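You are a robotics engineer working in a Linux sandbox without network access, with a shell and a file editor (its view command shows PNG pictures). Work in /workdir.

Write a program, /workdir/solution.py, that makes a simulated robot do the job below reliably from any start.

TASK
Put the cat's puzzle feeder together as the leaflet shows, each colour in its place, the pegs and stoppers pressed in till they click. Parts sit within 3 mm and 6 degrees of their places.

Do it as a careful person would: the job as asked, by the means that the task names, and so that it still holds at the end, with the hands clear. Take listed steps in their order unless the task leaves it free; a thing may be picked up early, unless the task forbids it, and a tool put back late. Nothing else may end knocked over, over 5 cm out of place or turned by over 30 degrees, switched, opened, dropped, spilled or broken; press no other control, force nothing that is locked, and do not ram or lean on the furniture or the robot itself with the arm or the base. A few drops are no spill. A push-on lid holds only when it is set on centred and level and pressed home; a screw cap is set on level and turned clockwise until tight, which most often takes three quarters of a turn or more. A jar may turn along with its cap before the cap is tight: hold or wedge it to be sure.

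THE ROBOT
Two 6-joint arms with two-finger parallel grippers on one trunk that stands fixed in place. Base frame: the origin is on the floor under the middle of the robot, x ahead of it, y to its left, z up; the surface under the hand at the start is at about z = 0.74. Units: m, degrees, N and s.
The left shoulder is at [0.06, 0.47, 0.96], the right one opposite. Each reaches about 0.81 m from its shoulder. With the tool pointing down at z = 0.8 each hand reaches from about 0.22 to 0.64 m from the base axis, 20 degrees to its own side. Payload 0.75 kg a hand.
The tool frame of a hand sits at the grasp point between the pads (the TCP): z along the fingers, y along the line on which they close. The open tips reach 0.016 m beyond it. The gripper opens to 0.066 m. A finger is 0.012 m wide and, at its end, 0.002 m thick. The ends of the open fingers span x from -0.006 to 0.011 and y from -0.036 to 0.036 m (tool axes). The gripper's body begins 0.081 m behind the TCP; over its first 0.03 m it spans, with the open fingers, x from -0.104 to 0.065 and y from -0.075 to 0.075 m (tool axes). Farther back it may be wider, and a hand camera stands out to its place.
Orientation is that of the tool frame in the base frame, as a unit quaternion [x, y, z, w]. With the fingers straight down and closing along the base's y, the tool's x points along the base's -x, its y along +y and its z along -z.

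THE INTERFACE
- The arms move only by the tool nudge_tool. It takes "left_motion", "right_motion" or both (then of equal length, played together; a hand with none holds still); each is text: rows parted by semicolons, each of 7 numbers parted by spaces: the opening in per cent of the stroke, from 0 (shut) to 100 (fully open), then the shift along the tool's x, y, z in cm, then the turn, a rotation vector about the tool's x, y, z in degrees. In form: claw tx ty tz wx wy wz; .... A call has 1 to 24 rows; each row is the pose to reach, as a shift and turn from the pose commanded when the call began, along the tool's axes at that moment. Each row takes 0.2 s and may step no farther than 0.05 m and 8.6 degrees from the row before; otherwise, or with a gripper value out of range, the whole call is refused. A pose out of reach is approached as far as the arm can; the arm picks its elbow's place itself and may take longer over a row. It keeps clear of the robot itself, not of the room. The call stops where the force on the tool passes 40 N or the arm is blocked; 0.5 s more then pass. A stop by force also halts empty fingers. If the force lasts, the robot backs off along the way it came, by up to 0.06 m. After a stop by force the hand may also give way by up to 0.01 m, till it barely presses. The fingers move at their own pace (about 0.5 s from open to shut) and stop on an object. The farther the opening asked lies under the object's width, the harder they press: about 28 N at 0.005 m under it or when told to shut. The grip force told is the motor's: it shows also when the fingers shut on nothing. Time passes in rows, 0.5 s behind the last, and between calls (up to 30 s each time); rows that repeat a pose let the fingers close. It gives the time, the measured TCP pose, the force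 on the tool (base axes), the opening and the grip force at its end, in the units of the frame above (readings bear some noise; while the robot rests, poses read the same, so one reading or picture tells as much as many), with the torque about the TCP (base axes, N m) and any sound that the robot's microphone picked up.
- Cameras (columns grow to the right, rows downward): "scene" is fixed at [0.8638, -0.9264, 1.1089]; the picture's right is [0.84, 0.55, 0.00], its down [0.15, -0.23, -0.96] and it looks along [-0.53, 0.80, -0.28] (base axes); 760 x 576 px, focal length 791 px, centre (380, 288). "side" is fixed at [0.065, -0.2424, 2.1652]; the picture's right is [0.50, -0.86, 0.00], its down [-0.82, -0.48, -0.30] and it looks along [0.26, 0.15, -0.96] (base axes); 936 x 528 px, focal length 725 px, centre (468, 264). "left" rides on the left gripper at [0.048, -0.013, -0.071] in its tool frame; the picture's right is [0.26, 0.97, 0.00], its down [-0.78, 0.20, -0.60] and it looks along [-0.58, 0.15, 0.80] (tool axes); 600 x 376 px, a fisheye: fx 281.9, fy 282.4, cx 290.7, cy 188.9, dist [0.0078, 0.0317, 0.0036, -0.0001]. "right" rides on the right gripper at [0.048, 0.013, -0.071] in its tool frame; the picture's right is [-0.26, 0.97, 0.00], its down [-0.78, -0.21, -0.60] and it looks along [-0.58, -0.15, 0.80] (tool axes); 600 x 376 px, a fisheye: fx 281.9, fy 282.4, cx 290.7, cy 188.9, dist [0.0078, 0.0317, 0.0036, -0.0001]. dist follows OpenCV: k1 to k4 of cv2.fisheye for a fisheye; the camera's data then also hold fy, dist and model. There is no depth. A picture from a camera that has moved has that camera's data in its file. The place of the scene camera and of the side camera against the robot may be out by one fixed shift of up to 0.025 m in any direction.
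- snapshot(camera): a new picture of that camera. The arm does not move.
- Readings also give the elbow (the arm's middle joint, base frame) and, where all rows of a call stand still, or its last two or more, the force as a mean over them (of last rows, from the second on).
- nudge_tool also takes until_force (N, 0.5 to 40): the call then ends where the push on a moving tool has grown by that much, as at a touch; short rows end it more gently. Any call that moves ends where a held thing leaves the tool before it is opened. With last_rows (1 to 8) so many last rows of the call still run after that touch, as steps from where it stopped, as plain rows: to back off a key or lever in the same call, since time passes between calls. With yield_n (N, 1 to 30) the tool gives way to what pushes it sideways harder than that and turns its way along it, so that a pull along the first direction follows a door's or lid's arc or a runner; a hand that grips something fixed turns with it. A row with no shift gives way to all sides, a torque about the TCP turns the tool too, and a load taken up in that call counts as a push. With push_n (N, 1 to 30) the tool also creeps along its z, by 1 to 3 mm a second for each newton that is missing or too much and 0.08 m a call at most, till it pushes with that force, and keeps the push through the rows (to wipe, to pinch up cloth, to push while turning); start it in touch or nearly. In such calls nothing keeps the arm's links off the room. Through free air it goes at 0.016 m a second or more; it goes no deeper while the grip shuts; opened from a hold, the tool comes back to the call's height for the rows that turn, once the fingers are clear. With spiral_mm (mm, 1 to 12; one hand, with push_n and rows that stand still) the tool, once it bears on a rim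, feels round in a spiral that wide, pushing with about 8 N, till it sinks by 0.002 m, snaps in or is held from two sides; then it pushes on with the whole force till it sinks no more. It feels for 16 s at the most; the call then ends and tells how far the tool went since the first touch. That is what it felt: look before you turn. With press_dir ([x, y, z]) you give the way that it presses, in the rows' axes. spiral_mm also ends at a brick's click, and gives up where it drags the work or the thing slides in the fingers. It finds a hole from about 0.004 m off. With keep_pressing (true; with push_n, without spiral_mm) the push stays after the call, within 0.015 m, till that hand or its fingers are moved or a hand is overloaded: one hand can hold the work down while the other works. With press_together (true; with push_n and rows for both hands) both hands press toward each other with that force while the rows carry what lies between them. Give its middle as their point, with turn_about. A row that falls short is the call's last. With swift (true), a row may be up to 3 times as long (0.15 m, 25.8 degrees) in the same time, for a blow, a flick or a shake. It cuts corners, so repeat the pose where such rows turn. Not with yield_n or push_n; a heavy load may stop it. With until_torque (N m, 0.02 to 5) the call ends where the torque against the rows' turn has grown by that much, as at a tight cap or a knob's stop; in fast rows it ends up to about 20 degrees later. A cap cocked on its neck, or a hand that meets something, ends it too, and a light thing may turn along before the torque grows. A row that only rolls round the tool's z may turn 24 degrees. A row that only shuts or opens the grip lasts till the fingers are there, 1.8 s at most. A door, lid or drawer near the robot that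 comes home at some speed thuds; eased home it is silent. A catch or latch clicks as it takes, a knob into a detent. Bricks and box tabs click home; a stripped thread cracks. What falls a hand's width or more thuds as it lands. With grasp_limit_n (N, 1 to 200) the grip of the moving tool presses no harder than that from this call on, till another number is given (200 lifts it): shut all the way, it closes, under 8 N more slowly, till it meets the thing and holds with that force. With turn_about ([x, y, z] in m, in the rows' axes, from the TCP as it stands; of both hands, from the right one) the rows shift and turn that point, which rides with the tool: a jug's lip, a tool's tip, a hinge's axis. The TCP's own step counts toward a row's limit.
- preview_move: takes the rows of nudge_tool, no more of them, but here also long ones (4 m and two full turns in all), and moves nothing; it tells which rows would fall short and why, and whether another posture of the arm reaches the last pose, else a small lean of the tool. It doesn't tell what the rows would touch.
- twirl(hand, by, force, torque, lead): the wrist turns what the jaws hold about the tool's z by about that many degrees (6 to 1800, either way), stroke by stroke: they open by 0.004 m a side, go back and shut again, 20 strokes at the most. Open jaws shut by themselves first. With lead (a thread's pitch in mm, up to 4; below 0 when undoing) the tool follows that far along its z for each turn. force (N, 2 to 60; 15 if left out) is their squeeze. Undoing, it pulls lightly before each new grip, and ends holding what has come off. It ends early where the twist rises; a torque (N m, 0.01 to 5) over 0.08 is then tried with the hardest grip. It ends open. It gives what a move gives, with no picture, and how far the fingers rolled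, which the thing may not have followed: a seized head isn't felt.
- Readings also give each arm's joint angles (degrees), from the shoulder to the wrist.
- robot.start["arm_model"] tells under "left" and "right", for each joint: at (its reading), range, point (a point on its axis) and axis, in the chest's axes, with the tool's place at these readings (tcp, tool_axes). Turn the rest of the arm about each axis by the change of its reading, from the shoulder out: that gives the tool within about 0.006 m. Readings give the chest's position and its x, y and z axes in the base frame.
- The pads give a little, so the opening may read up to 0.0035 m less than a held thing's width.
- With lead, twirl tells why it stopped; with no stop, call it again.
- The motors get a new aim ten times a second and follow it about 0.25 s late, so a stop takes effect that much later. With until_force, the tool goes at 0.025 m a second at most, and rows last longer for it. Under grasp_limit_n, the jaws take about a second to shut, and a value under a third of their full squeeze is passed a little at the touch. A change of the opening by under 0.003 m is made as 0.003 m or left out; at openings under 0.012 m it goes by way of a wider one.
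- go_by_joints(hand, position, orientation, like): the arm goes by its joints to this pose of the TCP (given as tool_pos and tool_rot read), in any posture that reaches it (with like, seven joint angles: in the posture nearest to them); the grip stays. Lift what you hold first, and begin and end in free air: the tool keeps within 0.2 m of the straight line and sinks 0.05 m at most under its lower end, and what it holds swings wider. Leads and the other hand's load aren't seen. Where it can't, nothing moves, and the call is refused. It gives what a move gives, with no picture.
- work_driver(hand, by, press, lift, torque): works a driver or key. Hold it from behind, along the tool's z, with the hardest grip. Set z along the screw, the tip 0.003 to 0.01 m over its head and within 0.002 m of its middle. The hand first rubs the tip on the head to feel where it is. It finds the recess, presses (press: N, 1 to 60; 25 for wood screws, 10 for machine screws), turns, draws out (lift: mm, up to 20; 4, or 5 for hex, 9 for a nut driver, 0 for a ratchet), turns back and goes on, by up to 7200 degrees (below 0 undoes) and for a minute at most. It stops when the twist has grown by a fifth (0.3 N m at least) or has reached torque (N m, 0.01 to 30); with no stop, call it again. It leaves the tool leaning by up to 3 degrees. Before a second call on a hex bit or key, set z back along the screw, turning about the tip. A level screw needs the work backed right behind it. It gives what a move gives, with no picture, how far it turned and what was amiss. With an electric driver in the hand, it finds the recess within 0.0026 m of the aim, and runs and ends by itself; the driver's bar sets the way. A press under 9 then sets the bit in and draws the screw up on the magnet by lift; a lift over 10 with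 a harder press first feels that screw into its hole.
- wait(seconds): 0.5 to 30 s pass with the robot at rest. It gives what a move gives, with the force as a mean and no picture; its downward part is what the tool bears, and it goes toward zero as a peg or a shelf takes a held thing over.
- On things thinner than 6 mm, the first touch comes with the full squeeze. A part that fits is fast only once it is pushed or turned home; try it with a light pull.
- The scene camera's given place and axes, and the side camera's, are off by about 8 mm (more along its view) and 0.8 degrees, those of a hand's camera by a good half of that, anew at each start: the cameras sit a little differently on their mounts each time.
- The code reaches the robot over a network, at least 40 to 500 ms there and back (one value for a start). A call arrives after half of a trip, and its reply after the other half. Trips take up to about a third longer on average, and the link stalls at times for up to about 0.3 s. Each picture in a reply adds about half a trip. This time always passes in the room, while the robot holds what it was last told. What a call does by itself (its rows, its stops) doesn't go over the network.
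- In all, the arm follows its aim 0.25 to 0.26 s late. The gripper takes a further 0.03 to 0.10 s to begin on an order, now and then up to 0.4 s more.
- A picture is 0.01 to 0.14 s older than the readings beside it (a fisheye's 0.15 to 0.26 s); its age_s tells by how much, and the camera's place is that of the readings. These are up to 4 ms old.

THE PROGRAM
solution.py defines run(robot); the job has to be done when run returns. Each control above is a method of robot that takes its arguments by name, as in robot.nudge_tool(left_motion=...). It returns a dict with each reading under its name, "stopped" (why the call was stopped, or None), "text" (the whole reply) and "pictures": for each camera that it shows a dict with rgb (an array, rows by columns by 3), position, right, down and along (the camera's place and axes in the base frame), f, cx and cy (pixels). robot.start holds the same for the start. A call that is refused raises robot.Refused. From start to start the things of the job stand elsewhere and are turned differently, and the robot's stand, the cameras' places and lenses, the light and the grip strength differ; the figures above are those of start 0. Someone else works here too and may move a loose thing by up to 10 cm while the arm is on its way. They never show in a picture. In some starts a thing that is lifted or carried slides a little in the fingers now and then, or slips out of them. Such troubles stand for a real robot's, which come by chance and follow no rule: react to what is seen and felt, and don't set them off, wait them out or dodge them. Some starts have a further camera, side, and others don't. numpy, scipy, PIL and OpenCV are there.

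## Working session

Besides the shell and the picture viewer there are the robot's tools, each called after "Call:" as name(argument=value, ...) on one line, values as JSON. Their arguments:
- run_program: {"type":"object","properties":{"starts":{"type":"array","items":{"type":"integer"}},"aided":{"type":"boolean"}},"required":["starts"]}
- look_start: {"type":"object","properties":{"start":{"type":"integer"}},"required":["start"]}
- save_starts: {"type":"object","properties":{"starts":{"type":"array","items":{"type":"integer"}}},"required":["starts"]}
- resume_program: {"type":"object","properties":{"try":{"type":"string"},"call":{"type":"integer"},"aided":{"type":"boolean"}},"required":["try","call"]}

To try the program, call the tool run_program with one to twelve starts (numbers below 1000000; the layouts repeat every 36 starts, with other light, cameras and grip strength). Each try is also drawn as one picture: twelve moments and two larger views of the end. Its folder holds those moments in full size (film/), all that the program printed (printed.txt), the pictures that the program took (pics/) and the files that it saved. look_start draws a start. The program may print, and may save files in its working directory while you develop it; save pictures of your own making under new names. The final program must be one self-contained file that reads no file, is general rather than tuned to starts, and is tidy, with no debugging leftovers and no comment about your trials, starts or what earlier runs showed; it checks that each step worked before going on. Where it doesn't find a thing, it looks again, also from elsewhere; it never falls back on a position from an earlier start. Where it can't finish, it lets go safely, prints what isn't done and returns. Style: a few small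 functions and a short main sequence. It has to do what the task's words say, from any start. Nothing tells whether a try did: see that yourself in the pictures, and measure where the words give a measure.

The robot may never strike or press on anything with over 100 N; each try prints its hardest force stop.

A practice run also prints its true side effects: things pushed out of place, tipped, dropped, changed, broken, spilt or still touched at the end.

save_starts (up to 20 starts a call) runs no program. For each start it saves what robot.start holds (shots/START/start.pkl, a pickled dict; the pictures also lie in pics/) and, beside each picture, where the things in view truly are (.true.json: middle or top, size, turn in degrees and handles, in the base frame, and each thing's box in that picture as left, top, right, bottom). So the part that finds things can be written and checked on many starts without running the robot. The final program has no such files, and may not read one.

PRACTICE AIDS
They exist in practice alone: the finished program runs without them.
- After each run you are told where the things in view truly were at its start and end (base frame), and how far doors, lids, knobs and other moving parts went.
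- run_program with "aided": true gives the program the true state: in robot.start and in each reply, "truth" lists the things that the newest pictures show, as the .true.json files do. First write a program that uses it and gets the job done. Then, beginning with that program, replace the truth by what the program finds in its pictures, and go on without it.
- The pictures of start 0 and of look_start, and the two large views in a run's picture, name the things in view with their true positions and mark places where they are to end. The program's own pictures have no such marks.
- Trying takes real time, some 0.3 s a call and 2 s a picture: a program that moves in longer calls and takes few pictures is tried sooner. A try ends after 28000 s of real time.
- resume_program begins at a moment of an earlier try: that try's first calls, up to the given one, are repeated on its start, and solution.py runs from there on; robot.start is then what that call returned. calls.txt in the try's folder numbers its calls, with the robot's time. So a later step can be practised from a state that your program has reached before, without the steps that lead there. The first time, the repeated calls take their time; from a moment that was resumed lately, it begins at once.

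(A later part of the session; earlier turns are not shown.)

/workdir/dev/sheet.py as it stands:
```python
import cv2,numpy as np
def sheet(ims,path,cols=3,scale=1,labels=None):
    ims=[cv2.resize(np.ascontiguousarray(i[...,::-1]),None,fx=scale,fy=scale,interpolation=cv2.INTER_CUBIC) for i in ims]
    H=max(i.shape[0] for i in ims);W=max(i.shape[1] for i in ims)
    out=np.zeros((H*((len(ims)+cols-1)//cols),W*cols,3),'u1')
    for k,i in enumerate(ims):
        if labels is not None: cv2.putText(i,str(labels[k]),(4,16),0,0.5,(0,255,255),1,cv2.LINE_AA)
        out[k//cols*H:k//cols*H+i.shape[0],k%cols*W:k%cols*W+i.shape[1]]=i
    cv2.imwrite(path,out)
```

```bash
cd /workdir/dev; cat tr.sh; cat hooks.py | head -120; sh tr.sh 024_start447 170 440 230
```

```text
# tr.sh RUN from to : compact trace
awk -v a=$2 -v b=$3 '$1>=a && $1<=b' /workdir/runs/$1/trace.txt | sed -E 's/ +/ /g; s/\[ /[/g; s/\. / /g; s/\.\]/]/g; s/-0 /0 /g' | cut -c1-${4:-130}
"Logging wrappers; patches the globals of solution.py."
import time, pickle, os, traceback, numpy as np, cv2, re
np.set_printoptions(linewidth=200,precision=1,suppress=True)
class Out(BaseException): pass
class Spy:
    def __init__(s,robot): s.r=robot; s.start=robot.start; s.Refused=robot.Refused; s.f=open('log.pkl','wb'); s.n=0; s.last=robot.start; s.on=lambda *a:0; s.put('start',{},robot.start)
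    def put(s,m,k,r):
        r=dict(r); r['pictures']={c:{a:b for a,b in p.items() if a!='rgb'} for c,p in r.get('pictures',{}).items()}
        pickle.dump((m,k,r),s.f); s.f.flush()
    def __getattr__(s,name):
        fn=getattr(s.r,name)
        def call(**k):
            r=fn(**k); s.n+=1; s.last=r; s.put(name,k,r); s.on(name,k,r); return r
        return call
def restore(G,c,path):
    d=pickle.load(open(path,'rb')); K=G['KIT']; c.rig.__dict__.update(d['rig']); c.leaflet=d['leaflet']; c.oriented=True
    c.parts=[G['Part'](K[i],T,None if g is None else K[i].goals[g],s) for i,T,g,s in d['parts']]
    for a,e in zip(c.arms,d['arms']):
        for k in ('mount','gains','opening','order','bias','grip'): setattr(a,k,e[k])
        a.first_grip=a.grip; a.held=None if e['held'] is None else c.parts[e['held']]
    return d
def install(G):
    F=open('trace.txt','w'); S={}; os.makedirs('v',exist_ok=True); inv,carry,untwist,shift=G['inv'],G['carry'],G['untwist'],G['shift']; MM=np.repeat([1e3,57.3],3)
    def log(*a): print('%4d'%S['spy'].n,*a,file=F,flush=True)
    G['log']=log
    def safe(f,*a,**k):
        try: return f(*a,**k)
        except Exception: log('HOOK',traceback.format_exc()[-300:])
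    def wrap(owner,name,before=None,after=None):
        old=owner.get(name) if isinstance(owner,dict) else getattr(owner,name,None)
        if old is None: return print('no hook',name)
        def new(*a,**k):
            t=safe(before,*a,**k) if before else None
            r=old(*a,**k)
            if after: safe(after,r,t,*a,**k)
            return r
        owner.__setitem__(name,new) if isinstance(owner,dict) else setattr(owner,name,new)
    def shot(tag,view,items):
        im=cv2.resize(view.rgb,None,fx=2,fy=2,interpolation=cv2.INTER_CUBIC); cell=S['cell']
        for shape,T,col,gap in [(G['BASE'],cell.rig.base,(0,255,255),.02),(G['MAT'],np.eye(4),(0,255,0),.03)]+[(a,b,(255,0,255),.012) for a,b in items]:
            C=inv(view.pose)@T
            for u in view.project(carry(C,view.outline(shape,C,gap)[0])): cv2.circle(im,tuple(int(x) for x in ((u+.5)*2-.5)*16),14,col,-1,cv2.LINE_AA,4)
        cv2.imwrite('v/%04d_%s.jpg'%(S['spy'].n,tag),im[...,::-1])
    def on(name,k,r):
        if time.time()-S['t']>G.get('LIMIT',3000) or os.path.exists('/tmp/stop') or os.path.exists('stop'): raise Out()
        extra=[l for l in r['text'].split('\n') if not re.match(r'(time_s|left_|right_|chest|left joints allow|right joints allow|stops so far)',l) and l.strip()]
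        if extra and name!='snapshot': log('   TEXT',' | '.join(extra)[:300])
    def lean(T): return '%.0f'%(np.degrees(np.arccos(-T[2,2]))*(1 if T[2,0]<0 else -1))
    def save(tag):
        c=S['cell']; K=G['KIT']
        pickle.dump(dict(n=S['spy'].n,rig=c.rig.__dict__,leaflet=c.leaflet,parts=[(K.index(p.kind),p.pose,None if p.goal is None else [g is p.goal for g in p.kind.goals].index(True),p.score) for p in c.parts],
            readings={k:v for k,v in c.link.readings.items() if k!='pictures'},
            arms=[dict(mount=a.mount,gains=a.gains,opening=a.opening,order=a.order,bias=a.bias,grip=a.grip,q=a.q,width=a.width,held=c.parts.index(a.held) if a.held else None) for a in c.arms]),open('v/%04d_%s.pkl'%(S['spy'].n,tag),'wb'))
    Cell,Arm,Rig,Placing=G['Cell'],G['Arm'],G['Rig'],G['Placing']
    def born(r,t,c,robot):
        S.update(cell=c)
        if G.get('RESUME'): S['spy'].n=restore(G,c,G['RESUME'])['n']
    wrap(Cell,'__init__',after=born)
    def complain(s,t):
        Exception.__init__(s,t)
        if 'no way there' in t: return log('   (refused)')
        log('TROUBLE',t); S['T'].append('%d:%s'%(S['spy'].n,str(t)[:28]))
    G['Trouble'].__init__=complain
    wrap(G,'fit',before=lambda *a,**k:0,after=lambda r,*a,**k:S.update(fits=(S.get('fits',[])+[r])[-14:]))
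    def looked(v,t,c,a):
        f=S['fits'][-1]; S.update(view=v,reg=f); d=(c.rig.state[:3]-t)*[1e3,1e3,57.3]
        if c.stray or f.share<.6 or abs(d).max()>.7: log('   look',f.hits,f.counts,'STRAY'*c.stray,'base moved',d)
        if c.stray: shot('stray',v,[])
    wrap(Cell,'look',before=lambda c,a:c.rig.state[:3].copy(),after=looked)
    wrap(Cell,'look_at',after=lambda v,t,c,target,d,h,lean=0:v and lean>0 and log('   slant',v.arm.name,'%.0f deg heading %.0f'%(np.degrees(np.arccos((v.pose[:3,3]-target)[2]/np.linalg.norm(v.pose[:3,3]-target))),np.degrees(np.arctan2(*(target-v.pose[:3,3])[1::-1])))))
    wrap(Cell,'find_base',before=lambda c:log('find_base'))
    wrap(G,'survey',after=lambda r,t,c,*a:log('survey',len(c.views),' '.join('%s%d'%(p.kind.name[:2],100*p.score) for p in c.parts if p.goal is None),'missing',[k.name for k in G['KIT'] if c.lacks(k)],'hints',len(c.hints)))
    wrap(G,'fit_part',before=lambda c,k,g:not any(p.goal is g for p in c.parts) and (log('=====',k.name,g[:3,3]*1e3),S.update(n0=S['spy'].n)),after=lambda r,t,c,k,g:t and (log('DONE',k.name,S['spy'].n-S['n0']),S['R'].append(k.name[:2])))
    wrap(G,'inspect',before=lambda c,k:log('INSPECT',k[0].name),after=lambda r,t,c,k:S['R'].append('ok' if r else 'REDO'))
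    wrap(G,'plan',before=lambda *a:save('plan'),after=lambda r,t,c,p,g,doubt,*a:log('plan',p.kind.name,p.centre*1e3,'up',p.pose[2,:3],' > '.join('%s%s w%.0f o%.0f lean %s c%.1f'%(l.arm.name,'*'*l.grasp.rough,l.grasp.width*1e3,l.opening*1e3,lean(l.tool),l.grasp.cost) for l in r[0]),'doubt %.1f'%doubt,a))
    wrap(G,'recheck',before=lambda c,p,v:p.pose,after=lambda b,T,c,p,views:(log('  recheck %.2f'%b.score,np.array(G['offset'](p.kind,T,b.pose))*[1e3,1]),shot('check',views[-1],[(p.kind.shape,b.pose)])))
    wrap(G,'close_on',after=lambda r,t,p,l,tool:r and log('  closed w%.1f'%(l.arm.width*1e3),'miss',untwist(inv(tool)@l.arm.tool())*MM))
    wrap(Arm,'let_go',before=lambda a,o:(S.pop('ins',0),log('  let_go w%.1f'%(a.width*1e3))))
    def grip(r,old,c,a,*_):
        at=shift(G['TIP']); k=[i for i,x in enumerate(S['fits']) if x is S['reg']][-1]; f=S['fits'][k+1]; w=max(S['fits'][k+2:],key=lambda x:x.share); v=S['view']
        log('  grip %d/%d w%.1f'%(f.hits.sum(),f.counts.sum(),a.width*1e3),untwist(inv(at)@a.grip@inv(old)@at)*MM,'slid %.2f reg %d/%d'%(w.share-f.share,S['reg'].hits.sum(),S['reg'].counts.sum())); shot('grip',v,[(a.held.kind.shape,v.pose@inv(a.mount)@a.grip)])
    wrap(G,'check_hold',before=lambda c,a,*_:a.grip,after=grip)
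    wrap(Placing,'__init__',after=lambda r,t,p,c,a,stops:(S.update(ins=p),log('  place','GOAL' if p.stop.goal is not None else 'rack' if p.stop.entry else 'last' if p.stop.rest>150 else 'spot',p.target()[:3,3]*1e3,'cost %.1f rest %.1f lean %s q'%(p.stop.cost.min(),p.stop.rest,lean(p.tool(0))),(a.joints(p.tool(0))*57.3).round())))
    def sent(r,t,a,*x,**k):
        p=S.get('ins')
        if p and p.arm is a and a.held:
            d=(carry(a.tool()@a.grip,p.foot)-carry(p.target(),p.foot))[0]-[0,0,p.stop.entry]
            log('     at',d*1e3,untwist(a.tool()@inv(p.tool(0)))[3:]*57.3,'F',np.array(S['spy'].last[a.name+'_contact_force']).round())
    wrap(Arm,'go',after=sent); wrap(Arm,'anchor',after=sent)
    wrap(Arm,'seek',before=lambda a:log('   seek'))
    wrap(G,'push_home',before=lambda *a:log('  push_home'))
    wrap(G,'recover',before=lambda *a:(S.pop('ins',0),log('  recover')))
    oldfp=G['fit_pose']
    def fit_pose(shape,T,views,*a,**k):
        r=oldfp(shape,T,views,*a,**k)
        if k.get('trust')==0.1 and k.get('blurs')[0]==5: safe(lambda:(log('  passed %d/%d'%(r[1].hits.sum(),r[1].counts.sum()),r[1].x*MM),shot('pass',views[0],[(shape,r[0])])))
        return r
    G['fit_pose']=fit_pose
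    def routed(path,t,c,a,start,end):
        sp=np.vstack(G['hand'](a.width)); h=np.vstack([c.obstacles(a.held),c.other(a).hulls()])
        if a.held: sp=np.vstack([sp,np.c_[carry(a.grip,a.held.kind.shape.samples),np.zeros(40)]])
        P=[start]+path; Q=np.vstack([np.linspace(u,v,6) for u,v in zip(P,P[1:])]); g=G['gaps'](a.tool(Q),sp,h).min(1)
        if g.min()<.004: log('   ROUTE gap %.1f at %d/%d ends %.1f %.1f'%(g.min()*1e3,g.argmin(),len(g),g[0]*1e3,g[-1]*1e3))
    wrap(Cell,'route',after=routed)
    real=G['run']
    def run(robot):
        S.update(spy=Spy(robot),T=[],R=[],t=time.time()); S['spy'].on=on; t=time.time()
        try: real(S['spy'])
        except Out: print('OUT')
        except Exception: log(traceback.format_exc()); print('CRASH',traceback.format_exc()[-300:])
        safe(save,'end'); line=' '.join(S['R'])+' | calls %d troubles %d real %.0f cpu %.0f MB %d'%(S['spy'].n,len(S['T']),time.time()-t,time.process_time(),__import__('resource').getrusage(0).ru_maxrss>>10); print(line); log('END',line)
    return run
 172 slant right 39 deg heading 161
 175 slant left 38 deg heading 4
 175 recheck 0.83 [1.8 1 ]
 175 DONE drum 31
 175 INSPECT drum
 178 slant right 40 deg heading 161
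 181 slant left 39 deg heading 4
 181 recheck 0.82 [1.8 0.9]
 181 ===== stopper [-15 60 93]
 181 plan stopper [-264.6 160.7 -1.3] up [0 1 0] left w26 o42 lean -20 c0.8 doubt 0.0 (False,)
 183 recheck 0.83 [0.7 0.7]
 188 closed w27.0 miss [-0.8 0.4 0.6 0.1 -0.3 0.1]
 190 grip 53/73 w27.0 [0.1 0 0.1 0 -0.3 0.1] slid 0.00 reg 86/91
 190 place spot [-481 -130 -1.3] cost 0.3 rest 7.8 lean -20 q [-2 31 110 4 59 -2]
 193 grip 70/74 w27.0 [0 0 -0.1 0.1 0 0 ] slid 0.00 reg 31/31
 195 at [0.3 2.5 9 ] [0.7 0 0.2] F [-7 0 3]
 197 at [-0.6 1 0.2] [0.2 0.1 0 ] F [-6 0 6]
 199 at [-0.6 1.1 0.4] [0.2 0.1 0 ] F [-4 0 0]
 199 let_go w27.0
 202 recheck 0.80 [1.6 0.2]
 202 plan stopper [-480.4 -128.5 -1.3] up [0 1 -0] left w14 o30 lean 50 c0.0 doubt 0.0 (False,)
 204 recheck 0.76 [3.7 1.3]
 209 closed w13.2 miss [1 1.2 -0.1 -0.1 0.1 0.1]
 211 grip 20/40 w13.2 [-2.1 0 3.9 0 15 0 ] slid 0.23 reg 111/127
 211 place GOAL [21 -60.2 93 ] cost 0.5 rest 3.0 lean -25 q [56 49 53 -15 61 -135]
 214 grip 14/28 w13.2 [1.1 0 -3.3 0 -9.3 0.1] slid 0.32 reg 354/355
 216 at [-0.1 -1.6 6.2] [-0.5 0.1 0.3] F [10 -16 -2]
 217 grip 32/35 w13.2 [0.1 0 -0.1 0 -0.1 0 ] slid -0.01 reg 412/414
 219 at [-1 -1.3 0.4] [-0.4 0.2 0.3] F [-2 0 2]
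 221 at [1.2 1.3 -1 ] [0.3 -0.3 -0.1] F [2 -3 8]
 223 at [-0.1 -2.2 6.5] [-0.7 0.2 -0.1] F [0 -1 -6]
 224 grip 29/33 w12.9 [0 0 0 0 0 -0] slid -0.01 reg 410/412
 226 at [-0.9 -1.1 0.4] [-0.4 0 0.3] F [-2 2 3]
 228 at [1 0.6 -1.1] [0.2 -0.2 -0.3] F [-1 -1 7]
 230 at [-1 -1.3 6.6] [-0.2 0.1 0.1] F [1 -1 -6]
 231 grip 29/33 w12.9 [0 0 0 0 0 0] slid 0.00 reg 422/423
 233 at [-0.5 0.5 2 ] [0 0.2 0.2] F [-7 11 1]
 235 at [1 1.3 -1.6] [0.4 -0.2 -0.1] F [2 -1 6]
 237 at [-0.5 -1.5 7.3] [-0.4 0.2 0 ] F [0 0 -6]
 238 grip 30/33 w12.9 [0 0 0 0 0 -0] slid -0.02 reg 418/419
 240 at [0.2 -1.1 2.7] [-0.3 0 -0.1] F [0 -1 2]
 242 at [1.3 1.7 -1 ] [0.5 -0.5 0 ] F [2 -3 7]
 242 seek
 243 TEXT the left tool went since the first touch: [-0.0037, 0.0022, -0.0006]
 245 at [-0.6 -2 -1.1] [1 -0.8 -0.3] F [1 -3 -1]
 247 at [-0.1 -1.4 7.5] [-0.3 -0.1 -0.1] F [-10 13 1]
 248 grip 30/33 w12.9 [0 0 0 0 0 0] slid -0.03 reg 419/420
 250 at [-3.1 -1.9 -1.2] [-0.2 0.7 0 ] F [-5 6 2]
 252 at [0.2 0.8 -1 ] [0.3 -0.3 -0.1] F [0 0 6]
 254 at [-0.5 -0.3 7.9] [0.1 0.3 0.1] F [0 0 -5]
 255 grip 29/33 w12.9 [0 0 0 0 0 0] slid -0.01 reg 425/427
 257 at [-0.1 -0.2 2.8] [-0.1 0.1 0 ] F [1 -2 3]
 259 at [1.2 1.7 -1.3] [0.4 -0.3 -0.2] F [3 -3 7]
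 259 seek
 260 TEXT the left tool went since the first touch: [0.0012, -0.0012, 0.0001]
 262 at [2.7 2.9 -1.2] [0.8 -0.7 -1.3] F [1 -1 -2]
 264 at [-1 0 8.3] [-0.4 0 -0.1] F [2 -1 -6]
 265 grip 30/33 w12.9 [0 0 0 0 0 0] slid -0.02 reg 423/424
 267 at [0 -0.9 2.7] [0.2 0 0 ] F [2 -1 4]
 269 at [2 0.3 -1.3] [0.6 -0.3 -0.5] F [0 -2 6]
 271 at [0.2 -0.8 8.6] [-0.4 0 0.2] F [-1 0 -6]
 272 grip 29/33 w12.9 [0 0 0 0 0 -0] slid 0.00 reg 423/424
 274 at [-1.3 -1 0.6] [-0.1 0.1 0 ] F [3 -4 2]
 276 at [0.1 0.1 -1.5] [0.3 -0.2 -0.1] F [-1 2 6]
 276 seek
 277 TEXT the left tool went since the first touch: [0.0006, -0.0016, 0.0001]
 279 at [1.5 1 -0.9] [0.7 -0.5 -0.6] F [2 0 -0]
 279 TROUBLE the stopper won't go in
 279 recover
 281 grip 28/33 w12.9 [0 0 0 0 0 0] slid 0.00 reg 469/471
 281 place spot [60 -81 32.7] cost 2.0 rest 8.4 lean 56 q [70 64 51 -59 62 100]
 281 ROUTE gap -16.9 at 34/36 ends 22.9 -10.3
 284 grip 27/33 w12.9 [-0.1 0 0 0 0.1 0 ] slid 0.00 reg 185/198
 286 at [2.2 -4.3 6.1] [-0.4 -0.5 0 ] F [-1 -2 4]
 288 at [0.1 -0.4 -2.2] [-0.1 0.1 -0.1] F [-5 12 6]
 290 at [0.3 -0.9 -2.8] [-0.4 -0.1 -0.1] F [0 -3 -2]
 290 let_go w12.9
 293 recheck 0.72 [4.3 8.1]
 293 plan stopper [59.5 -78 36.4] up [0 1 0.1] left w14 o30 lean 62 c0.0 doubt 0.4 (False,)
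 295 recheck 0.72 [4.6 36.1]
 302 recheck 0.09 [11.3 107.4]
 302 TROUBLE the stopper lies otherwise
 302 recover
 302 plan stopper [60.1 -82.5 37.2] up [0 0.9 -0.5] right w14 o30 lean 58 c0.0 doubt 0.8 (False,)
 304 recheck 0.68 [2.9 8.6]
 309 closed w12.9 miss [0.1 1 -0.1 -0.1 0.1 0.1]
 311 grip 6/44 w12.9 [-5.1 0 -2.3 0 39 0 ] slid 0.52 reg 226/233
 311 place GOAL [21.6 -59.8 93 ] cost 1.2 rest 3.0 lean -21 q [56 48 55 -21 71 -102]
 311 ROUTE gap -17.5 at 1/36 ends -17.0 25.0
 314 grip 1/27 w12.9 [-0.1 0 -0.1 0 0 0 ] slid 0.43 reg 404/423
 316 at [-0.5 -1.3 7 ] [-0.1 0 0 ] F [0 1 3]
 317 grip 1/26 w12.9 [0.2 0 0.1 0 0 0 ] slid 0.40 reg 386/400
 319 at [-0.2 -1.2 2 ] [0 0 -0] F [1 3 3]
 321 at [-0.8 -0.3 -6.3] [0 0.1 0 ] F [1 1 3]
 323 at [1.1 -3.2 -16.8] [-0.9 -0.5 0 ] F [0 0 2]
 325 at [0.7 -0.9 -20.5] [-0.1 -0.2 -0.2] F [3 5 8]
 327 at [-0.8 0.3 -19.9] [0.1 0.1 0 ] F [7 11 1]
 327 let_go w12.9
 330 recheck 0.31 [3.3 4.1]
 332 slant right 41 deg heading 162
 335 slant left 39 deg heading 6
 335 recheck 0.09 [12.2 3.9]
 335 push_home
 351 plan stopper [24.9 -60.2 92.2] up [-0.1 0 1 ] right w21 o37 lean 6 c0.0 doubt 0.8 (False,)
 354 recheck 0.28 [3.8 1.3]
 356 slant right 41 deg heading 162
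 359 slant left 39 deg heading 4
 359 recheck 0.13 [7.1 0.5]
 359 TROUBLE the stopper isn't where it was
 359 recover
 364 survey 4 fe83 fe82 fe80 re83 ye87 bl76 ta90 ta80 sh85 sh77 sh75 we93 we93 we69 st74 ta68 st55 missing [] hints 0
 368 recheck 0.65 [13.1 176.4]
 368 plan stopper [29.4 -24 22.9] up [0 -0.1 1 ] left w21 o29 lean -38 c0.0 doubt 1.2 (False,)
 371 recheck 0.69 [0.4 3 ]
 376 closed w21.0 miss [-1.6 -1.2 -0.2 0 -0.3 0.1]
 378 grip 29/52 w21.0 [-0.2 0 0 0 0.1 0 ] slid 0.05 reg 188/188
 378 place GOAL [21.4 -60 93 ] cost 2.4 rest 0.0 lean -40 q [39 52 54 44 64 96]
 378 ROUTE gap 4.0 at 0/36 ends 4.0 25.0
 380 grip 30/51 w21.0 [0 0 0 0 0 -0] slid -0.29 reg 260/260
 382 at [-1.6 1.6 8.7] [0.3 0.4 0.2] F [2 -1 4]
 383 grip 34/51 w21.0 [0 0 0 0 0 -0] slid 0.05 reg 241/241
 385 at [-1.5 1.3 2.9] [0.3 0.4 0.1] F [2 -2 4]
 387 at [-0.9 1.1 -6.4] [0.2 0.3 -0.1] F [1 -1 4]
 389 at [-0.6 1.3 -12 ] [0.1 -0.1 0.1] F [2 -1 7]
 391 at [-0.4 2 -12.2] [0.4 -0.2 0.1] F [-3 3 12]
 393 at [-0.6 1.5 -12.7] [0.3 -0.1 -0.1] F [-7 6 17]
 395 at [-0.7 1.8 -12.8] [0.3 0 0.1] F [1 1 21]
 397 at [-0.9 1.4 -13 ] [0.2 0 -0.1] F [-4 4 27]
 399 at [-1.9 0.7 -8.4] [0.2 0.2 0 ] F [16 -13 -3]
 401 at [-2.8 0.8 -12.9] [0.1 0.3 -0.2] F [-5 4 10]
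 403 at [-2.3 0.9 -13 ] [0.3 0 -0.2] F [6 -2 18]
 405 at [-2.5 1.2 -13.1] [0.3 0.1 -0.1] F [5 -2 23]
 407 at [-2.7 1.3 -13.2] [0.4 0.1 -0.2] F [-5 6 27]
 409 at [-0.8 1.1 -10.3] [0.3 0.4 0 ] F [-3 3 0]
 411 at [0.6 1.4 -12.6] [0.4 -0.1 0 ] F [5 -3 14]
 413 at [-0.3 1.8 -12.9] [0.4 0 0 ] F [4 -2 18]
 415 at [-1 2.2 -13.2] [0.4 0.3 -0.1] F [-10 9 20]
 417 at [-1.3 2.2 -13.5] [0.5 0.3 -0.2] F [-8 7 25]
 419 at [-0.8 2 -13 ] [0.4 0.3 -0.3] F [4 -2 -1]
 419 let_go w21.0
 422 recheck 0.64 [1.5 0.2]
 422 push_home
 438 plan stopper [21 -58.6 92 ] up [0 0 1] right w21 o37 lean -20 c0.0 doubt 1.2 (False,)
 440 recheck 0.73 [4 2.9]
```

```bash
cd /workdir/dev; sh tr.sh 024_start447 440 900 200 | grep -v ' at \[' | head -120; ls ../runs/024_start447/v | awk -F_ '$1>=140 && $1<=480' | tr '\n' ' '; cat show.py
```

```text
 440 recheck 0.73 [4 2.9]
 445 closed w21.0 miss [-0.8 -0.2 1.1 0 -0.4 -0.1]
 447 grip 27/51 w21.0 [-2.3 0 1.6 0.1 -6.5 -0.1] slid 0.23 reg 308/310
 447 place GOAL [21.5 -60.2 93 ] cost 1.1 rest 0.0 lean -26 q [44 35 80 18 42 140]
 449 grip 24/31 w21.0 [0.1 0 0 0 0 -0.1] slid 0.00 reg 333/334
 452 grip 24/31 w21.0 [0 0 0 0 0 0] slid 0.00 reg 329/330
 488 let_go w21.0
 491 recheck 0.75 [1.8 5.7]
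 491 push_home
 506 plan stopper [22.8 -59.8 93 ] up [0 -0.1 1 ] right w21 o37 lean 6 c0.0 doubt 1.2 (False,)
 509 recheck 0.33 [1.8 5.7]
 511 slant right 40 deg heading 162
 514 slant left 39 deg heading 4
 514 recheck 0.62 [3.2 2.6]
 522 closed w21.0 miss [0 0.9 0.8 0.1 0 0 ]
 524 grip 25/60 w21.0 [-0.6 0 -0.3 -0.1 0 0.1] slid 0.09 reg 342/352
 524 place GOAL [21.5 -60 93 ] cost 1.9 rest 0.0 lean 0 q [49 55 39 0 85 155]
 527 grip 25/61 w21.0 [-0.1 0 0 0 1.4 0 ] slid 0.13 reg 291/300
 530 grip 29/62 w21.0 [0 0 0 0 0.1 0 ] slid 0.10 reg 293/301
 566 let_go w21.0
 570 TROUBLE the arm fell short
 570 recover
 570 plan stopper [21.4 -60 92 ] up [0 0 1] right w21 o37 lean -10 c0.0 doubt 1.6 (False,)
 572 recheck 0.61 [0.8 0.4]
 577 closed w21.0 miss [-0.3 -0.2 1.3 0.1 -0.2 -0.2]
 579 grip 36/60 w21.0 [-0.1 0 0 0 0.1 0 ] slid 0.00 reg 293/304
 579 place GOAL [21.4 -60 93 ] cost 1.5 rest 0.0 lean -10 q [47 45 59 5 67 152]
 581 grip 37/60 w21.0 [0 0 0 -0.1 0 0 ] slid 0.02 reg 301/308
 584 grip 39/60 w21.0 [0 0 0 0.1 0.1 0 ] slid 0.01 reg 302/308
 620 let_go w21.0
 623 recheck 0.58 [1.6 0.2]
 623 push_home
 638 plan stopper [20.2 -61 92 ] up [0 0 1] right w21 o37 lean -10 c0.0 doubt 1.6 (False,)
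 640 recheck 0.64 [4 3.5]
 645 closed w21.3 miss [-1.2 -0.3 2 -0.1 -0.4 -0.1]
 647 grip 42/69 w21.3 [0.1 0 0.2 0.1 -0.1 -0.2] slid 0.02 reg 308/312
 647 place GOAL [21.4 -60 93 ] cost 1.9 rest 0.0 lean -10 q [47 45 59 4 66 152]
 649 grip 39/68 w21.3 [-0.1 0 -0.1 0 0 0.1] slid -0.04 reg 305/314
 652 grip 35/61 w21.0 [0.1 0 0 0 0 -0.1] slid 0.03 reg 299/305
 686 let_go w21.0
 689 recheck 0.64 [0.9 1.8]
 689 push_home
 704 plan stopper [20.7 -60.6 92.1] up [0 0 1] right w21 o37 lean 18 c0.0 doubt 1.6 (False,)
 707 recheck 0.52 [2.9 1.7]
 712 closed w21.0 miss [-0.3 -0.7 1.5 0.3 -0.1 0 ]
 714 grip 22/70 w21.0 [-0.9 0 -0.4 0 0.1 0 ] slid 0.18 reg 312/331
 714 place GOAL [21.5 -59.9 93 ] cost 2.5 rest 0.0 lean 20 q [46 39 71 11 52 -33]
 716 grip 23/70 w21.0 [-0.1 0 -0.2 0 -0.2 -0.1] slid 0.21 reg 308/332
 719 grip 35/70 w21.0 [0 0 -0.1 0 0 0 ] slid 0.07 reg 314/333
 753 let_go w21.0
 756 recheck 0.58 [0.6 1.1]
 756 push_home
 772 plan stopper [21.9 -60.4 92 ] up [0 0 1] right w21 o37 lean 10 c0.0 doubt 1.6 (False,)
 775 recheck 0.57 [3.5 1.7]
 780 closed w21.0 miss [1.7 0.3 4.8 -0.1 0.3 0.1]
 782 grip 21/73 w21.0 [-0.6 -0.1 -1.2 0.1 5.7 0 ] slid 0.33 reg 333/361
 782 place GOAL [21.6 -59.8 93 ] cost 4.2 rest 0.0 lean 15 q [46 42 65 8 59 -30]
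 784 grip 48/77 w21.0 [0.1 0 0 0.1 0 0 ] slid -0.01 reg 303/327
 787 grip 46/77 w21.0 [0 0 0 0 0 0] slid 0.00 reg 326/340
 794 grip 36/77 w21.0 [0 0 0 -0.1 0 0 ] slid 0.04 reg 325/335
 801 grip 35/76 w21.0 [0 0 0 0 0 -0] slid 0.08 reg 322/338
 809 let_go w21.0
 812 recheck 0.05 [7.4 3.4]
 814 slant right 41 deg heading 162
 817 slant left 39 deg heading 4
 817 recheck 0.09 [3.4 4.8]
 817 TROUBLE the stopper isn't where it was
 817 recover
 822 survey 4 fe83 fe82 fe80 re83 ye87 bl76 ta90 ta80 sh85 sh77 sh75 we93 we93 we69 st74 ta68 st76 missing [] hints 0
 822 plan stopper [43.5 13.3 29.2] up [1 0 -0.1] right* w24 o40 lean 41 c3.4 doubt 2.0 (False,)
 824 recheck 0.52 [0.8 5.9]
 829 closed w24.6 miss [2.6 0.4 0.9 -0.1 0.2 0.4]
 831 grip 40/80 w24.6 [-0.3 -0.1 -0.2 0.1 0 0 ] slid 0.04 reg 282/348
 831 place spot [511 -50 -5.2] cost 1.5 rest 5.7 lean 35 q [-27 33 116 55 44 -136]
 833 grip 51/80 w24.6 [0 0 0 0 -0.2 0 ] slid 0.01 reg 104/132
 839 let_go w24.6
 842 recheck 0.71 [4.1 0.2]
 842 plan stopper [511.7 -46.3 -5.2] up [1 0 0] right w21 o37 lean 50 c0.0 doubt 2.0 (False,)
 844 recheck 0.79 [7.8 22.3]
 848 recheck 0.82 [0.2 0.6]
 855 closed w21.0 miss [1.2 0.1 -1 0.2 0 -0.1]
 857 look [62 33] [107 90] base moved [0 0 0]
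 857 grip 20/47 w21.0 [-1.7 0 0.7 0 13.7 0 ] slid 0.45 reg 95/197
 857 place GOAL [21.3 -59.6 93 ] cost 0.7 rest 0.0 lean -26 q [44 36 78 18 43 140]
 860 grip 32/35 w21.0 [-0.1 0 0 0 -0.1 -0.1] slid 0.01 reg 333/336
 863 grip 31/35 w21.0 [0 0 0 0 0.1 0 ] slid 0.02 reg 326/330
 873 let_go w21.0
 876 recheck 0.18 [3 2]
 879 slant right 41 deg heading 146
 882 slant left 39 deg heading 4
 882 recheck 0.09 [4.2 5.8]
 882 TROUBLE the stopper isn't where it was
 882 recover
 887 survey 4 fe83 fe82 fe80 re83 ye87 bl76 ta90 ta80 sh85 sh77 sh75 we93 we93 we69 st74 ta68 st76 missing [] hints 0
 887 plan stopper [4.6 18.8 29 ] up [1 0 0.1] right w21 o37 lean -41 c0.0 doubt 2.0 (False,)
 889 recheck 0.75 [0.5 4.3]
 894 closed w21.0 miss [-1.9 1.4 -0.4 -0.2 -0.3 0.1]
 896 grip 67/75 w21.0 [-0.3 0 -0.4 0.1 0 -0.1] slid -0.12 reg 337/348
 896 place GOAL [21.1 -59.7 93 ] cost 2.6 rest 0.0 lean 45 q [41 32 95 61 25 -82]
 899 grip 53/78 w21.0 [0.6 0 0.5 0 0 0 ] slid 0.00 reg 295/314
0144_check.jpg 0144_plan.pkl 0146_check.jpg 0153_grip.jpg 0155_grip.jpg 0158_grip.jpg 0169_check.jpg 0175_check.jpg 0181_check.jpg 0181_plan.pkl 0183_check.jpg 0190_grip.jpg 0193_grip.jpg 0202_check.jpg 0202_plan.pkl 0204_check.jpg 0211_grip.jpg 0214_grip.jpg 0217_grip.jpg 0224_grip.jpg 0231_grip.jpg 0238_grip.jpg 0248_grip.jpg 0255_grip.jpg 0265_grip.jpg 0272_grip.jpg 0281_grip.jpg 0284_grip.jpg 0293_check.jpg 0293_plan.pkl 0295_check.jpg 0302_check.jpg 0302_plan.pkl 0304_check.jpg 0311_grip.jpg 0314_grip.jpg 0317_grip.jpg 0330_check.jpg 0335_check.jpg 0351_plan.pkl 0354_check.jpg 0359_check.jpg 0368_check.jpg 0368_plan.pkl 0371_check.jpg 0378_grip.jpg 0380_grip.jpg 0383_grip.jpg 0422_check.jpg 0438_plan.pkl 0440_check.jpg 0447_grip.jpg 0449_grip.jpg 0452_grip.jpg "show.py run cols crop n... : sheet of the hook's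 pictures (first at or after call n); crop f=full, c=centre"
import sys,glob,cv2,numpy as np
from sheet import sheet
run,cols,crop=sys.argv[1],int(sys.argv[2]),sys.argv[3]; ims=[]; lab=[]
for a in sys.argv[4:]:
    if ':' in a: run,a=a.split(':')
    F=sorted(glob.glob(glob.glob(f'/workdir/runs/{run}')[0]+'/v/*.jpg')); f=[f for f in F if int(f.split('/')[-1][:4])>=int(a)][0]
    im=cv2.imread(f)[...,::-1]; lab.append(f.split('/')[-1][:-4])
    ims.append(cv2.resize(im,(600,376),interpolation=cv2.INTER_AREA) if crop=='f' else im[90:690,330:830] if crop=='c' else cv2.resize(im[90:690,330:830],None,fx=.6,fy=.6,interpolation=cv2.INTER_AREA))
sheet(ims,'/workdir/pics/a.png',cols,labels=lab)
```

```bash
cd /workdir/dev; python show.py 024_start447 4 c 202 204 211 214 217 265 378 380
```

```text
(no output)
```

View /workdir/pics/a.png

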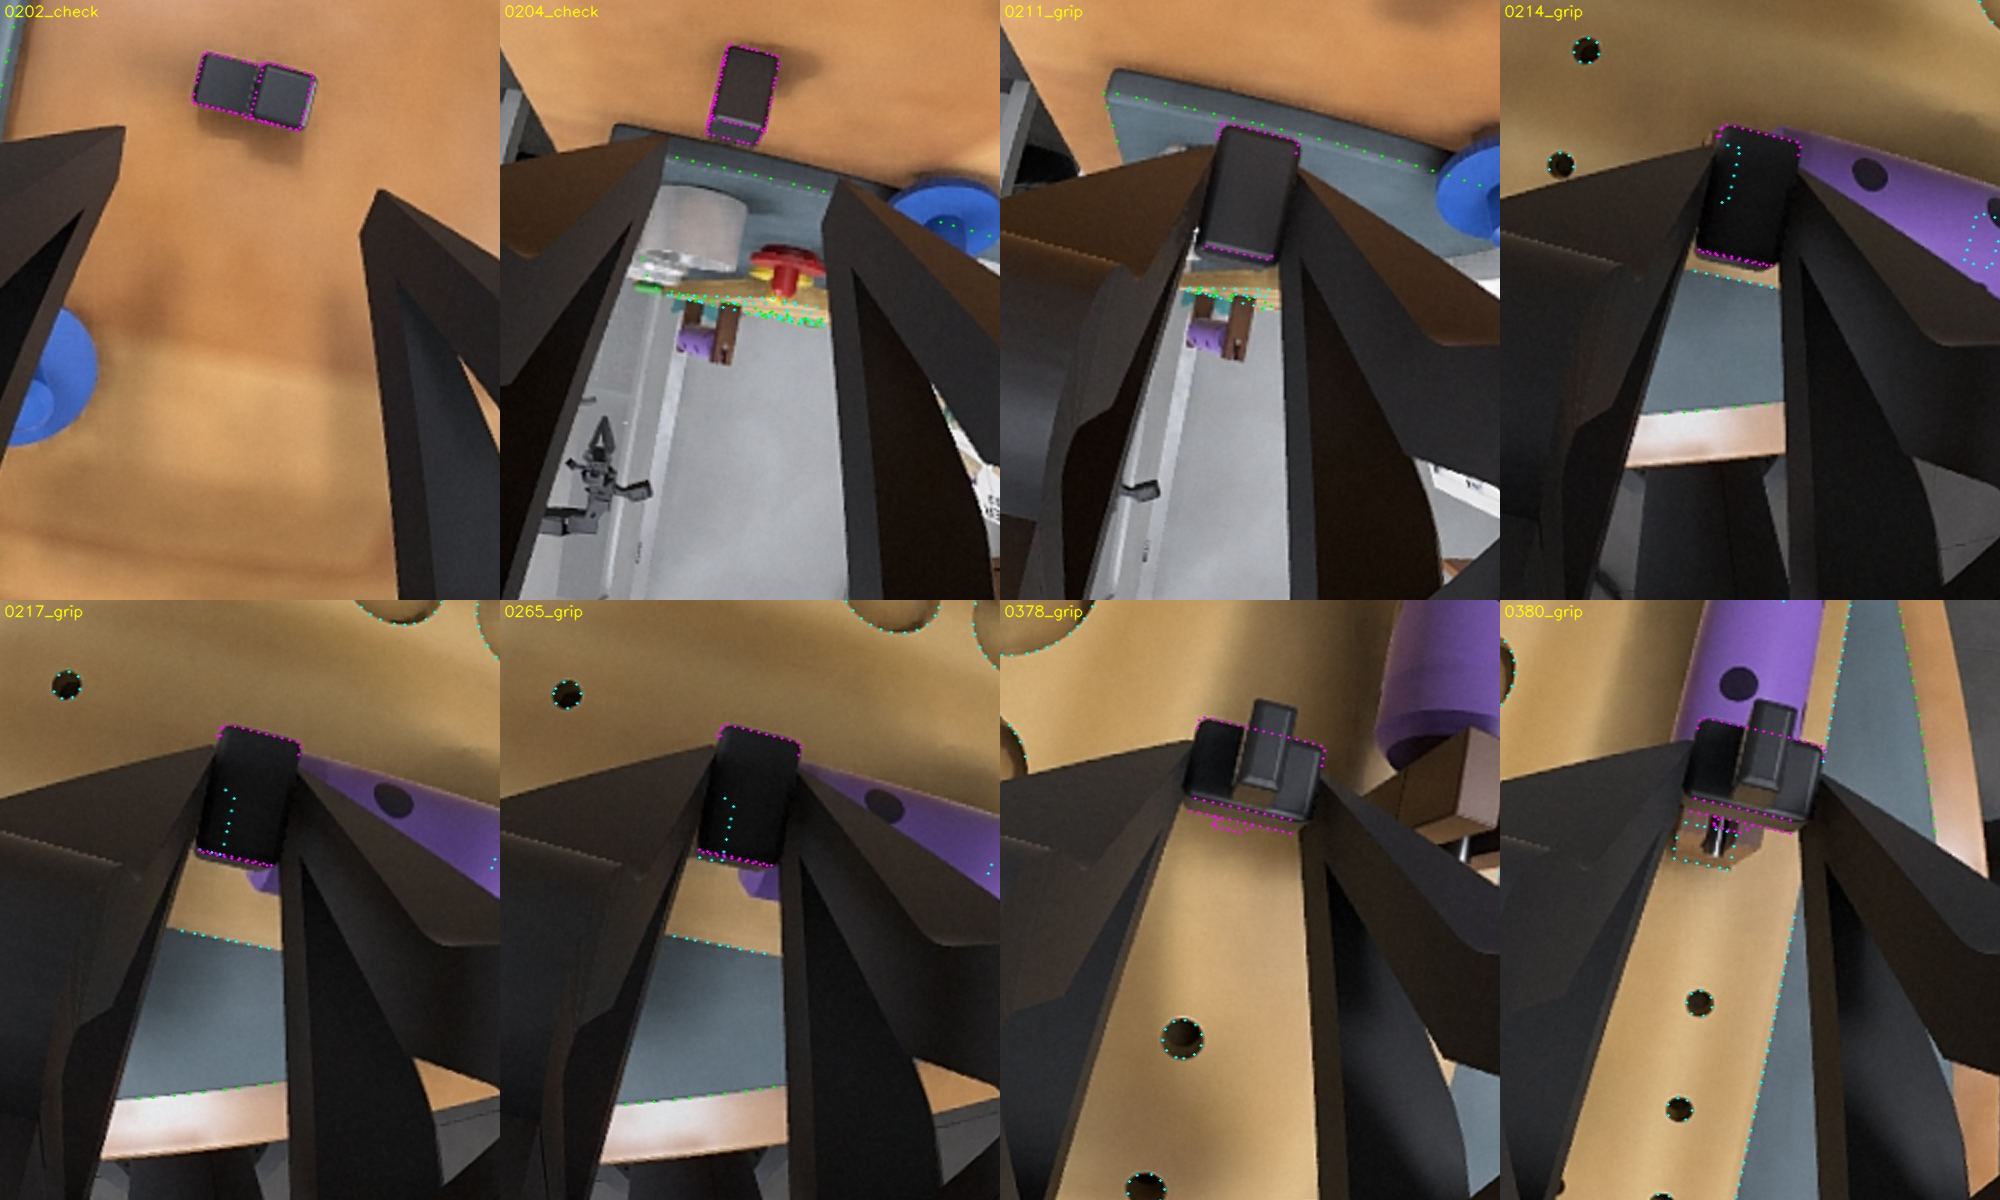

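```bash
cd /workdir/dev; python show.py 024_start447 4 c 293 295 304 311 314 368 371 440; cat ../src/p2_models.py | sed -n 1,103p
```

```text
# ---------------------------------------------------------------- the kit

TABLE, DECK, MAT_HEIGHT = -0.012, 0.022, 0.752
POST_HOLES = [(-0.135, 0.06), (-0.015, 0.06)]
TALL_HOLES = [(0.045, 0.07), (0.133, 0.07), (0.089, 0.024)]
SHORT_HOLES = [(0.089, 0.07), (0.045, 0.024), (0.133, 0.024)]
FENCE_SLOTS = [(0.056, -0.052), (0.094, -0.052), (0.132, -0.052)]
RECESSES = [(-0.125, -0.054), (-0.064, -0.054), (-0.003, -0.054)]
PEG_RACK = [(u, v) for u in (0.245, 0.3, 0.355) for v in (0.032, 0.088)]
STANDS = [(0.3, 0.06, 0.17, 0.1, 0.014), (0.29, -0.085, 0.13, 0.084, 0.012), (-0.335, 0.025, 0.1, 0.036, 0.016),
          (-0.218, 0.05, 0.028, 0.096, 0.015)]

BASE = Shape(block(0, 0, 0.32, 0.2, 0, DECK), edged=False, marks=[
    rect(0, 0, DECK, 0.32, 0.2), *[rect(*at, DECK, 0.0144, 0.0223) for at in POST_HOLES],
    *[ring(*at, DECK, 0.0051, 16) for at in TALL_HOLES + SHORT_HOLES],
    *[rect(*at, DECK, 0.0067, 0.0707) for at in FENCE_SLOTS], *[ring(*at, DECK, 0.0227) for at in RECESSES]])
MAT = Shape(
    block(0, -0.0158, 0.84, 0.31, TABLE, 0), *[block(*stand[:4], 0, stand[4]) for stand in STANDS],
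    *[block(u, v, 0.009, 0.009, 0, 0.008) for u in (-0.34, -0.28) for v in (0.087, 0.115)], edged=False, step=0.003,
    marks=[rect(0, -0.0158, 0, 0.8376, 0.3075), *[rect(u, v, h, w, d) for u, v, w, d, h in STANDS],
           *[ring(*at, 0.014, 0.0055, 16) for at in PEG_RACK]])
LEAFLET = Shape(block(0, 0.1485, 0.42, 0.297, -0.15, 0), edged=False, step=0.006, marks=[rect(0, 0.1485, 0, 0.42, 0.297)])
LEAN = shift((TABLE + 0.005) * Z) @ spin(0, 60 * DEG)


def peg(height):
    head = [(0.009 * np.cos(a), height - 0.009 + 0.009 * np.sin(a)) for a in np.radians([0, 22, 45, 67, 85])]
    return Shape(lathe((0.009, 0), *head), lathe((0.0049, 0.001), (0.0049, -0.011), (0.003, -0.013)))


def fence():
    y = np.array([-0.035, -0.031, -0.0215, -0.0135, -0.004, 0.004, 0.0135, 0.0215, 0.031, 0.035])
    top = 0.0368 + 0.0036 * np.cos(y * 2 * np.pi / 0.035)
    return Shape(*[np.array([(x, y[k], z) for x in (-0.003, 0.003) for k in piece for z in (0, top[k])])
                   for piece in ((0, 1, 2), (2, 3), (3, 4, 5, 6), (6, 7), (7, 8, 9))])


POST = Shape(block(0, 0, 0.0138, 0.0218, 0, 0.0615), *[block(0, y, 0.0138, 0.0073, 0.0615, 0.085) for y in (-0.00725, 0.00725)],
             seams=[((-0.006, 0.0109 * side, 0.0615), (0.006, 0.0109 * side, 0.0615), side * Y) for side in (1, -1)])
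DRUM = Shape(lathe((0.0162, -0.05), (0.019, -0.0472), (0.019, 0.0472), (0.0162, 0.05)), lathe((0.002, -0.069), (0.002, 0.069)))
STOPPER = Shape(block(0, 0, 0.0136, 0.0214, 0, 0.012), block(0, 0, 0.0128, 0.0063, -0.014, 0.001))
TALL, SHORT, FENCE = peg(0.052), peg(0.03), fence()
WELL = Shape(lathe((0.022, 0), (0.022, 0.03)), marks=[ring(0, 0, 0.03, 0.0192)])
COVER = Shape(lathe((0.024, 0.007), (0.024, 0.0105)), lathe((0.0077, 0.01), (0.0077, 0.026), (0.005, 0.029)),
              lathe((0.018, 0), (0.018, 0.008)))


# ---------------------------------------------------------------- the arms

TIP = np.array([0.0035, 0, 0.0155])
STROKE, SIGHT = 0.066, np.array([-0.48, 0, 0.88])
LIMITS = np.radians([[-170, -98, 16, -168, 12, -168], [170, 69.5, 170, 168, 119, 168]])
MOUNTS = {1: pose(Rotation.from_quat([0.24892, 0.19166, -0.57908, -0.75231]).as_matrix(), [0.048, -0.013, -0.071]),
          -1: pose(Rotation.from_quat([0.19166, 0.24892, -0.75231, -0.57908]).as_matrix(), [0.048, 0.013, -0.071])}
UPPER_ARM, FOREARM, HAND = np.array([0.06, 0, 0.3]), 0.3, 0.1997
FINGER = [np.array([(-0.0013, 0, 0.0155), (0.0084, 0, 0.0155), (-0.0013, 0.0023, 0.0155), (0.0084, 0.0023, 0.0155),
                    (-0.027, 0.007, -0.056), (-0.027, 0.02, -0.056), (0.0195, 0.0055, -0.04), (0.0205, 0.0285, -0.044),
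                    (0, 0.03, -0.06)]),
          np.vstack([ring(0.0205, -0.054, y, 0.0095, 12)[:, [0, 2, 1]] for y in (0.006, 0.029)]),
          block(-0.0025, 0.018, 0.049, 0.024, -0.085, -0.06)]
FINGER_FACETS = [np.linspace(corners, np.roll(corners, -1, 0), 12, axis=1).reshape(-1, 3)
                 for piece in FINGER for corners in piece[ConvexHull(piece).simplices]]
FINGER_EDGES = [((-0.0013, 0, 0.0155), (0.0084, 0, 0.0155), 4), ((-0.0013, 0, 0.0155), (-0.025, 0.0065, -0.05), 30),
                ((0.0084, 0.0023, 0.0155), (0.0165, 0.02, -0.025), 22)]


class OpenFingers:
    """The edges of the open fingers that the hand's own camera sees."""

    @staticmethod
    def outline(*_):
        points = np.vstack([np.linspace(a, b, n + 2)[1:-1] for a, b, n in FINGER_EDGES]) + 0.03295 * Y
        along = np.vstack([np.tile(unit(np.subtract(b, a)), (n, 1)) for a, b, n in FINGER_EDGES])
        points, along = (np.vstack([a, a * [1, -1, 1]]) for a in (points, along))
        return points, along, np.ones(len(points))


def links(side, q):
    """The elbow's and the tool's pose in the robot's frame; side is 1 for the left arm, -1 for the right."""
    q = np.moveaxis(q, -1, 0)
    elbow = shift([0.06, 0.47 * side, 0.96]) @ spin(2, -side * q[0]) @ spin(1, q[1]) @ shift(UPPER_ARM) @ spin(1, q[2])
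    wrist = elbow @ shift(FOREARM * Z) @ spin(2, -side * q[3]) @ spin(1, q[4]) @ spin(2, -side * q[5])
    return elbow, wrist @ shift(HAND * Z)


def solve_arm(side, tool):
    """The joint angles for tool poses in the robot's frame; out of reach the elbow comes out straight."""
    wrist = tool[..., :3, 3] - HAND * tool[..., :3, 2] - [0.06, 0.47 * side, 0.96]
    upper, kink = norm(UPPER_ARM), np.arctan2(UPPER_ARM[0], UPPER_ARM[2])
    bend = np.arccos(np.clip((norm(wrist) ** 2 - upper ** 2 - FOREARM ** 2) / (2 * upper * FOREARM), -1, 1))
    waist = np.arctan2(wrist[..., 1], wrist[..., 0])
    shoulder = (np.arctan2(norm(wrist[..., :2]), wrist[..., 2]) - kink
                - np.arctan2(FOREARM * np.sin(bend), upper + FOREARM * np.cos(bend)))
    rest = spin(1, -shoulder - bend - kink) @ spin(2, -waist) @ tool
    return np.stack([-side * waist, shoulder, bend + kink, -side * np.arctan2(rest[..., 1, 2], rest[..., 0, 2]),
                     np.arccos(np.clip(rest[..., 2, 2], -1, 1)), -side * np.arctan2(rest[..., 2, 1], -rest[..., 2, 0])], -1)


def aim(place, heading, lean=0, roll=0):
    """A tool pose that points down and leans toward the heading (degrees), where its camera looks unless rolled."""
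    return shift(place) @ spin(2, heading * DEG) @ spin(1, np.pi - lean * DEG) @ spin(2, roll * DEG)
```

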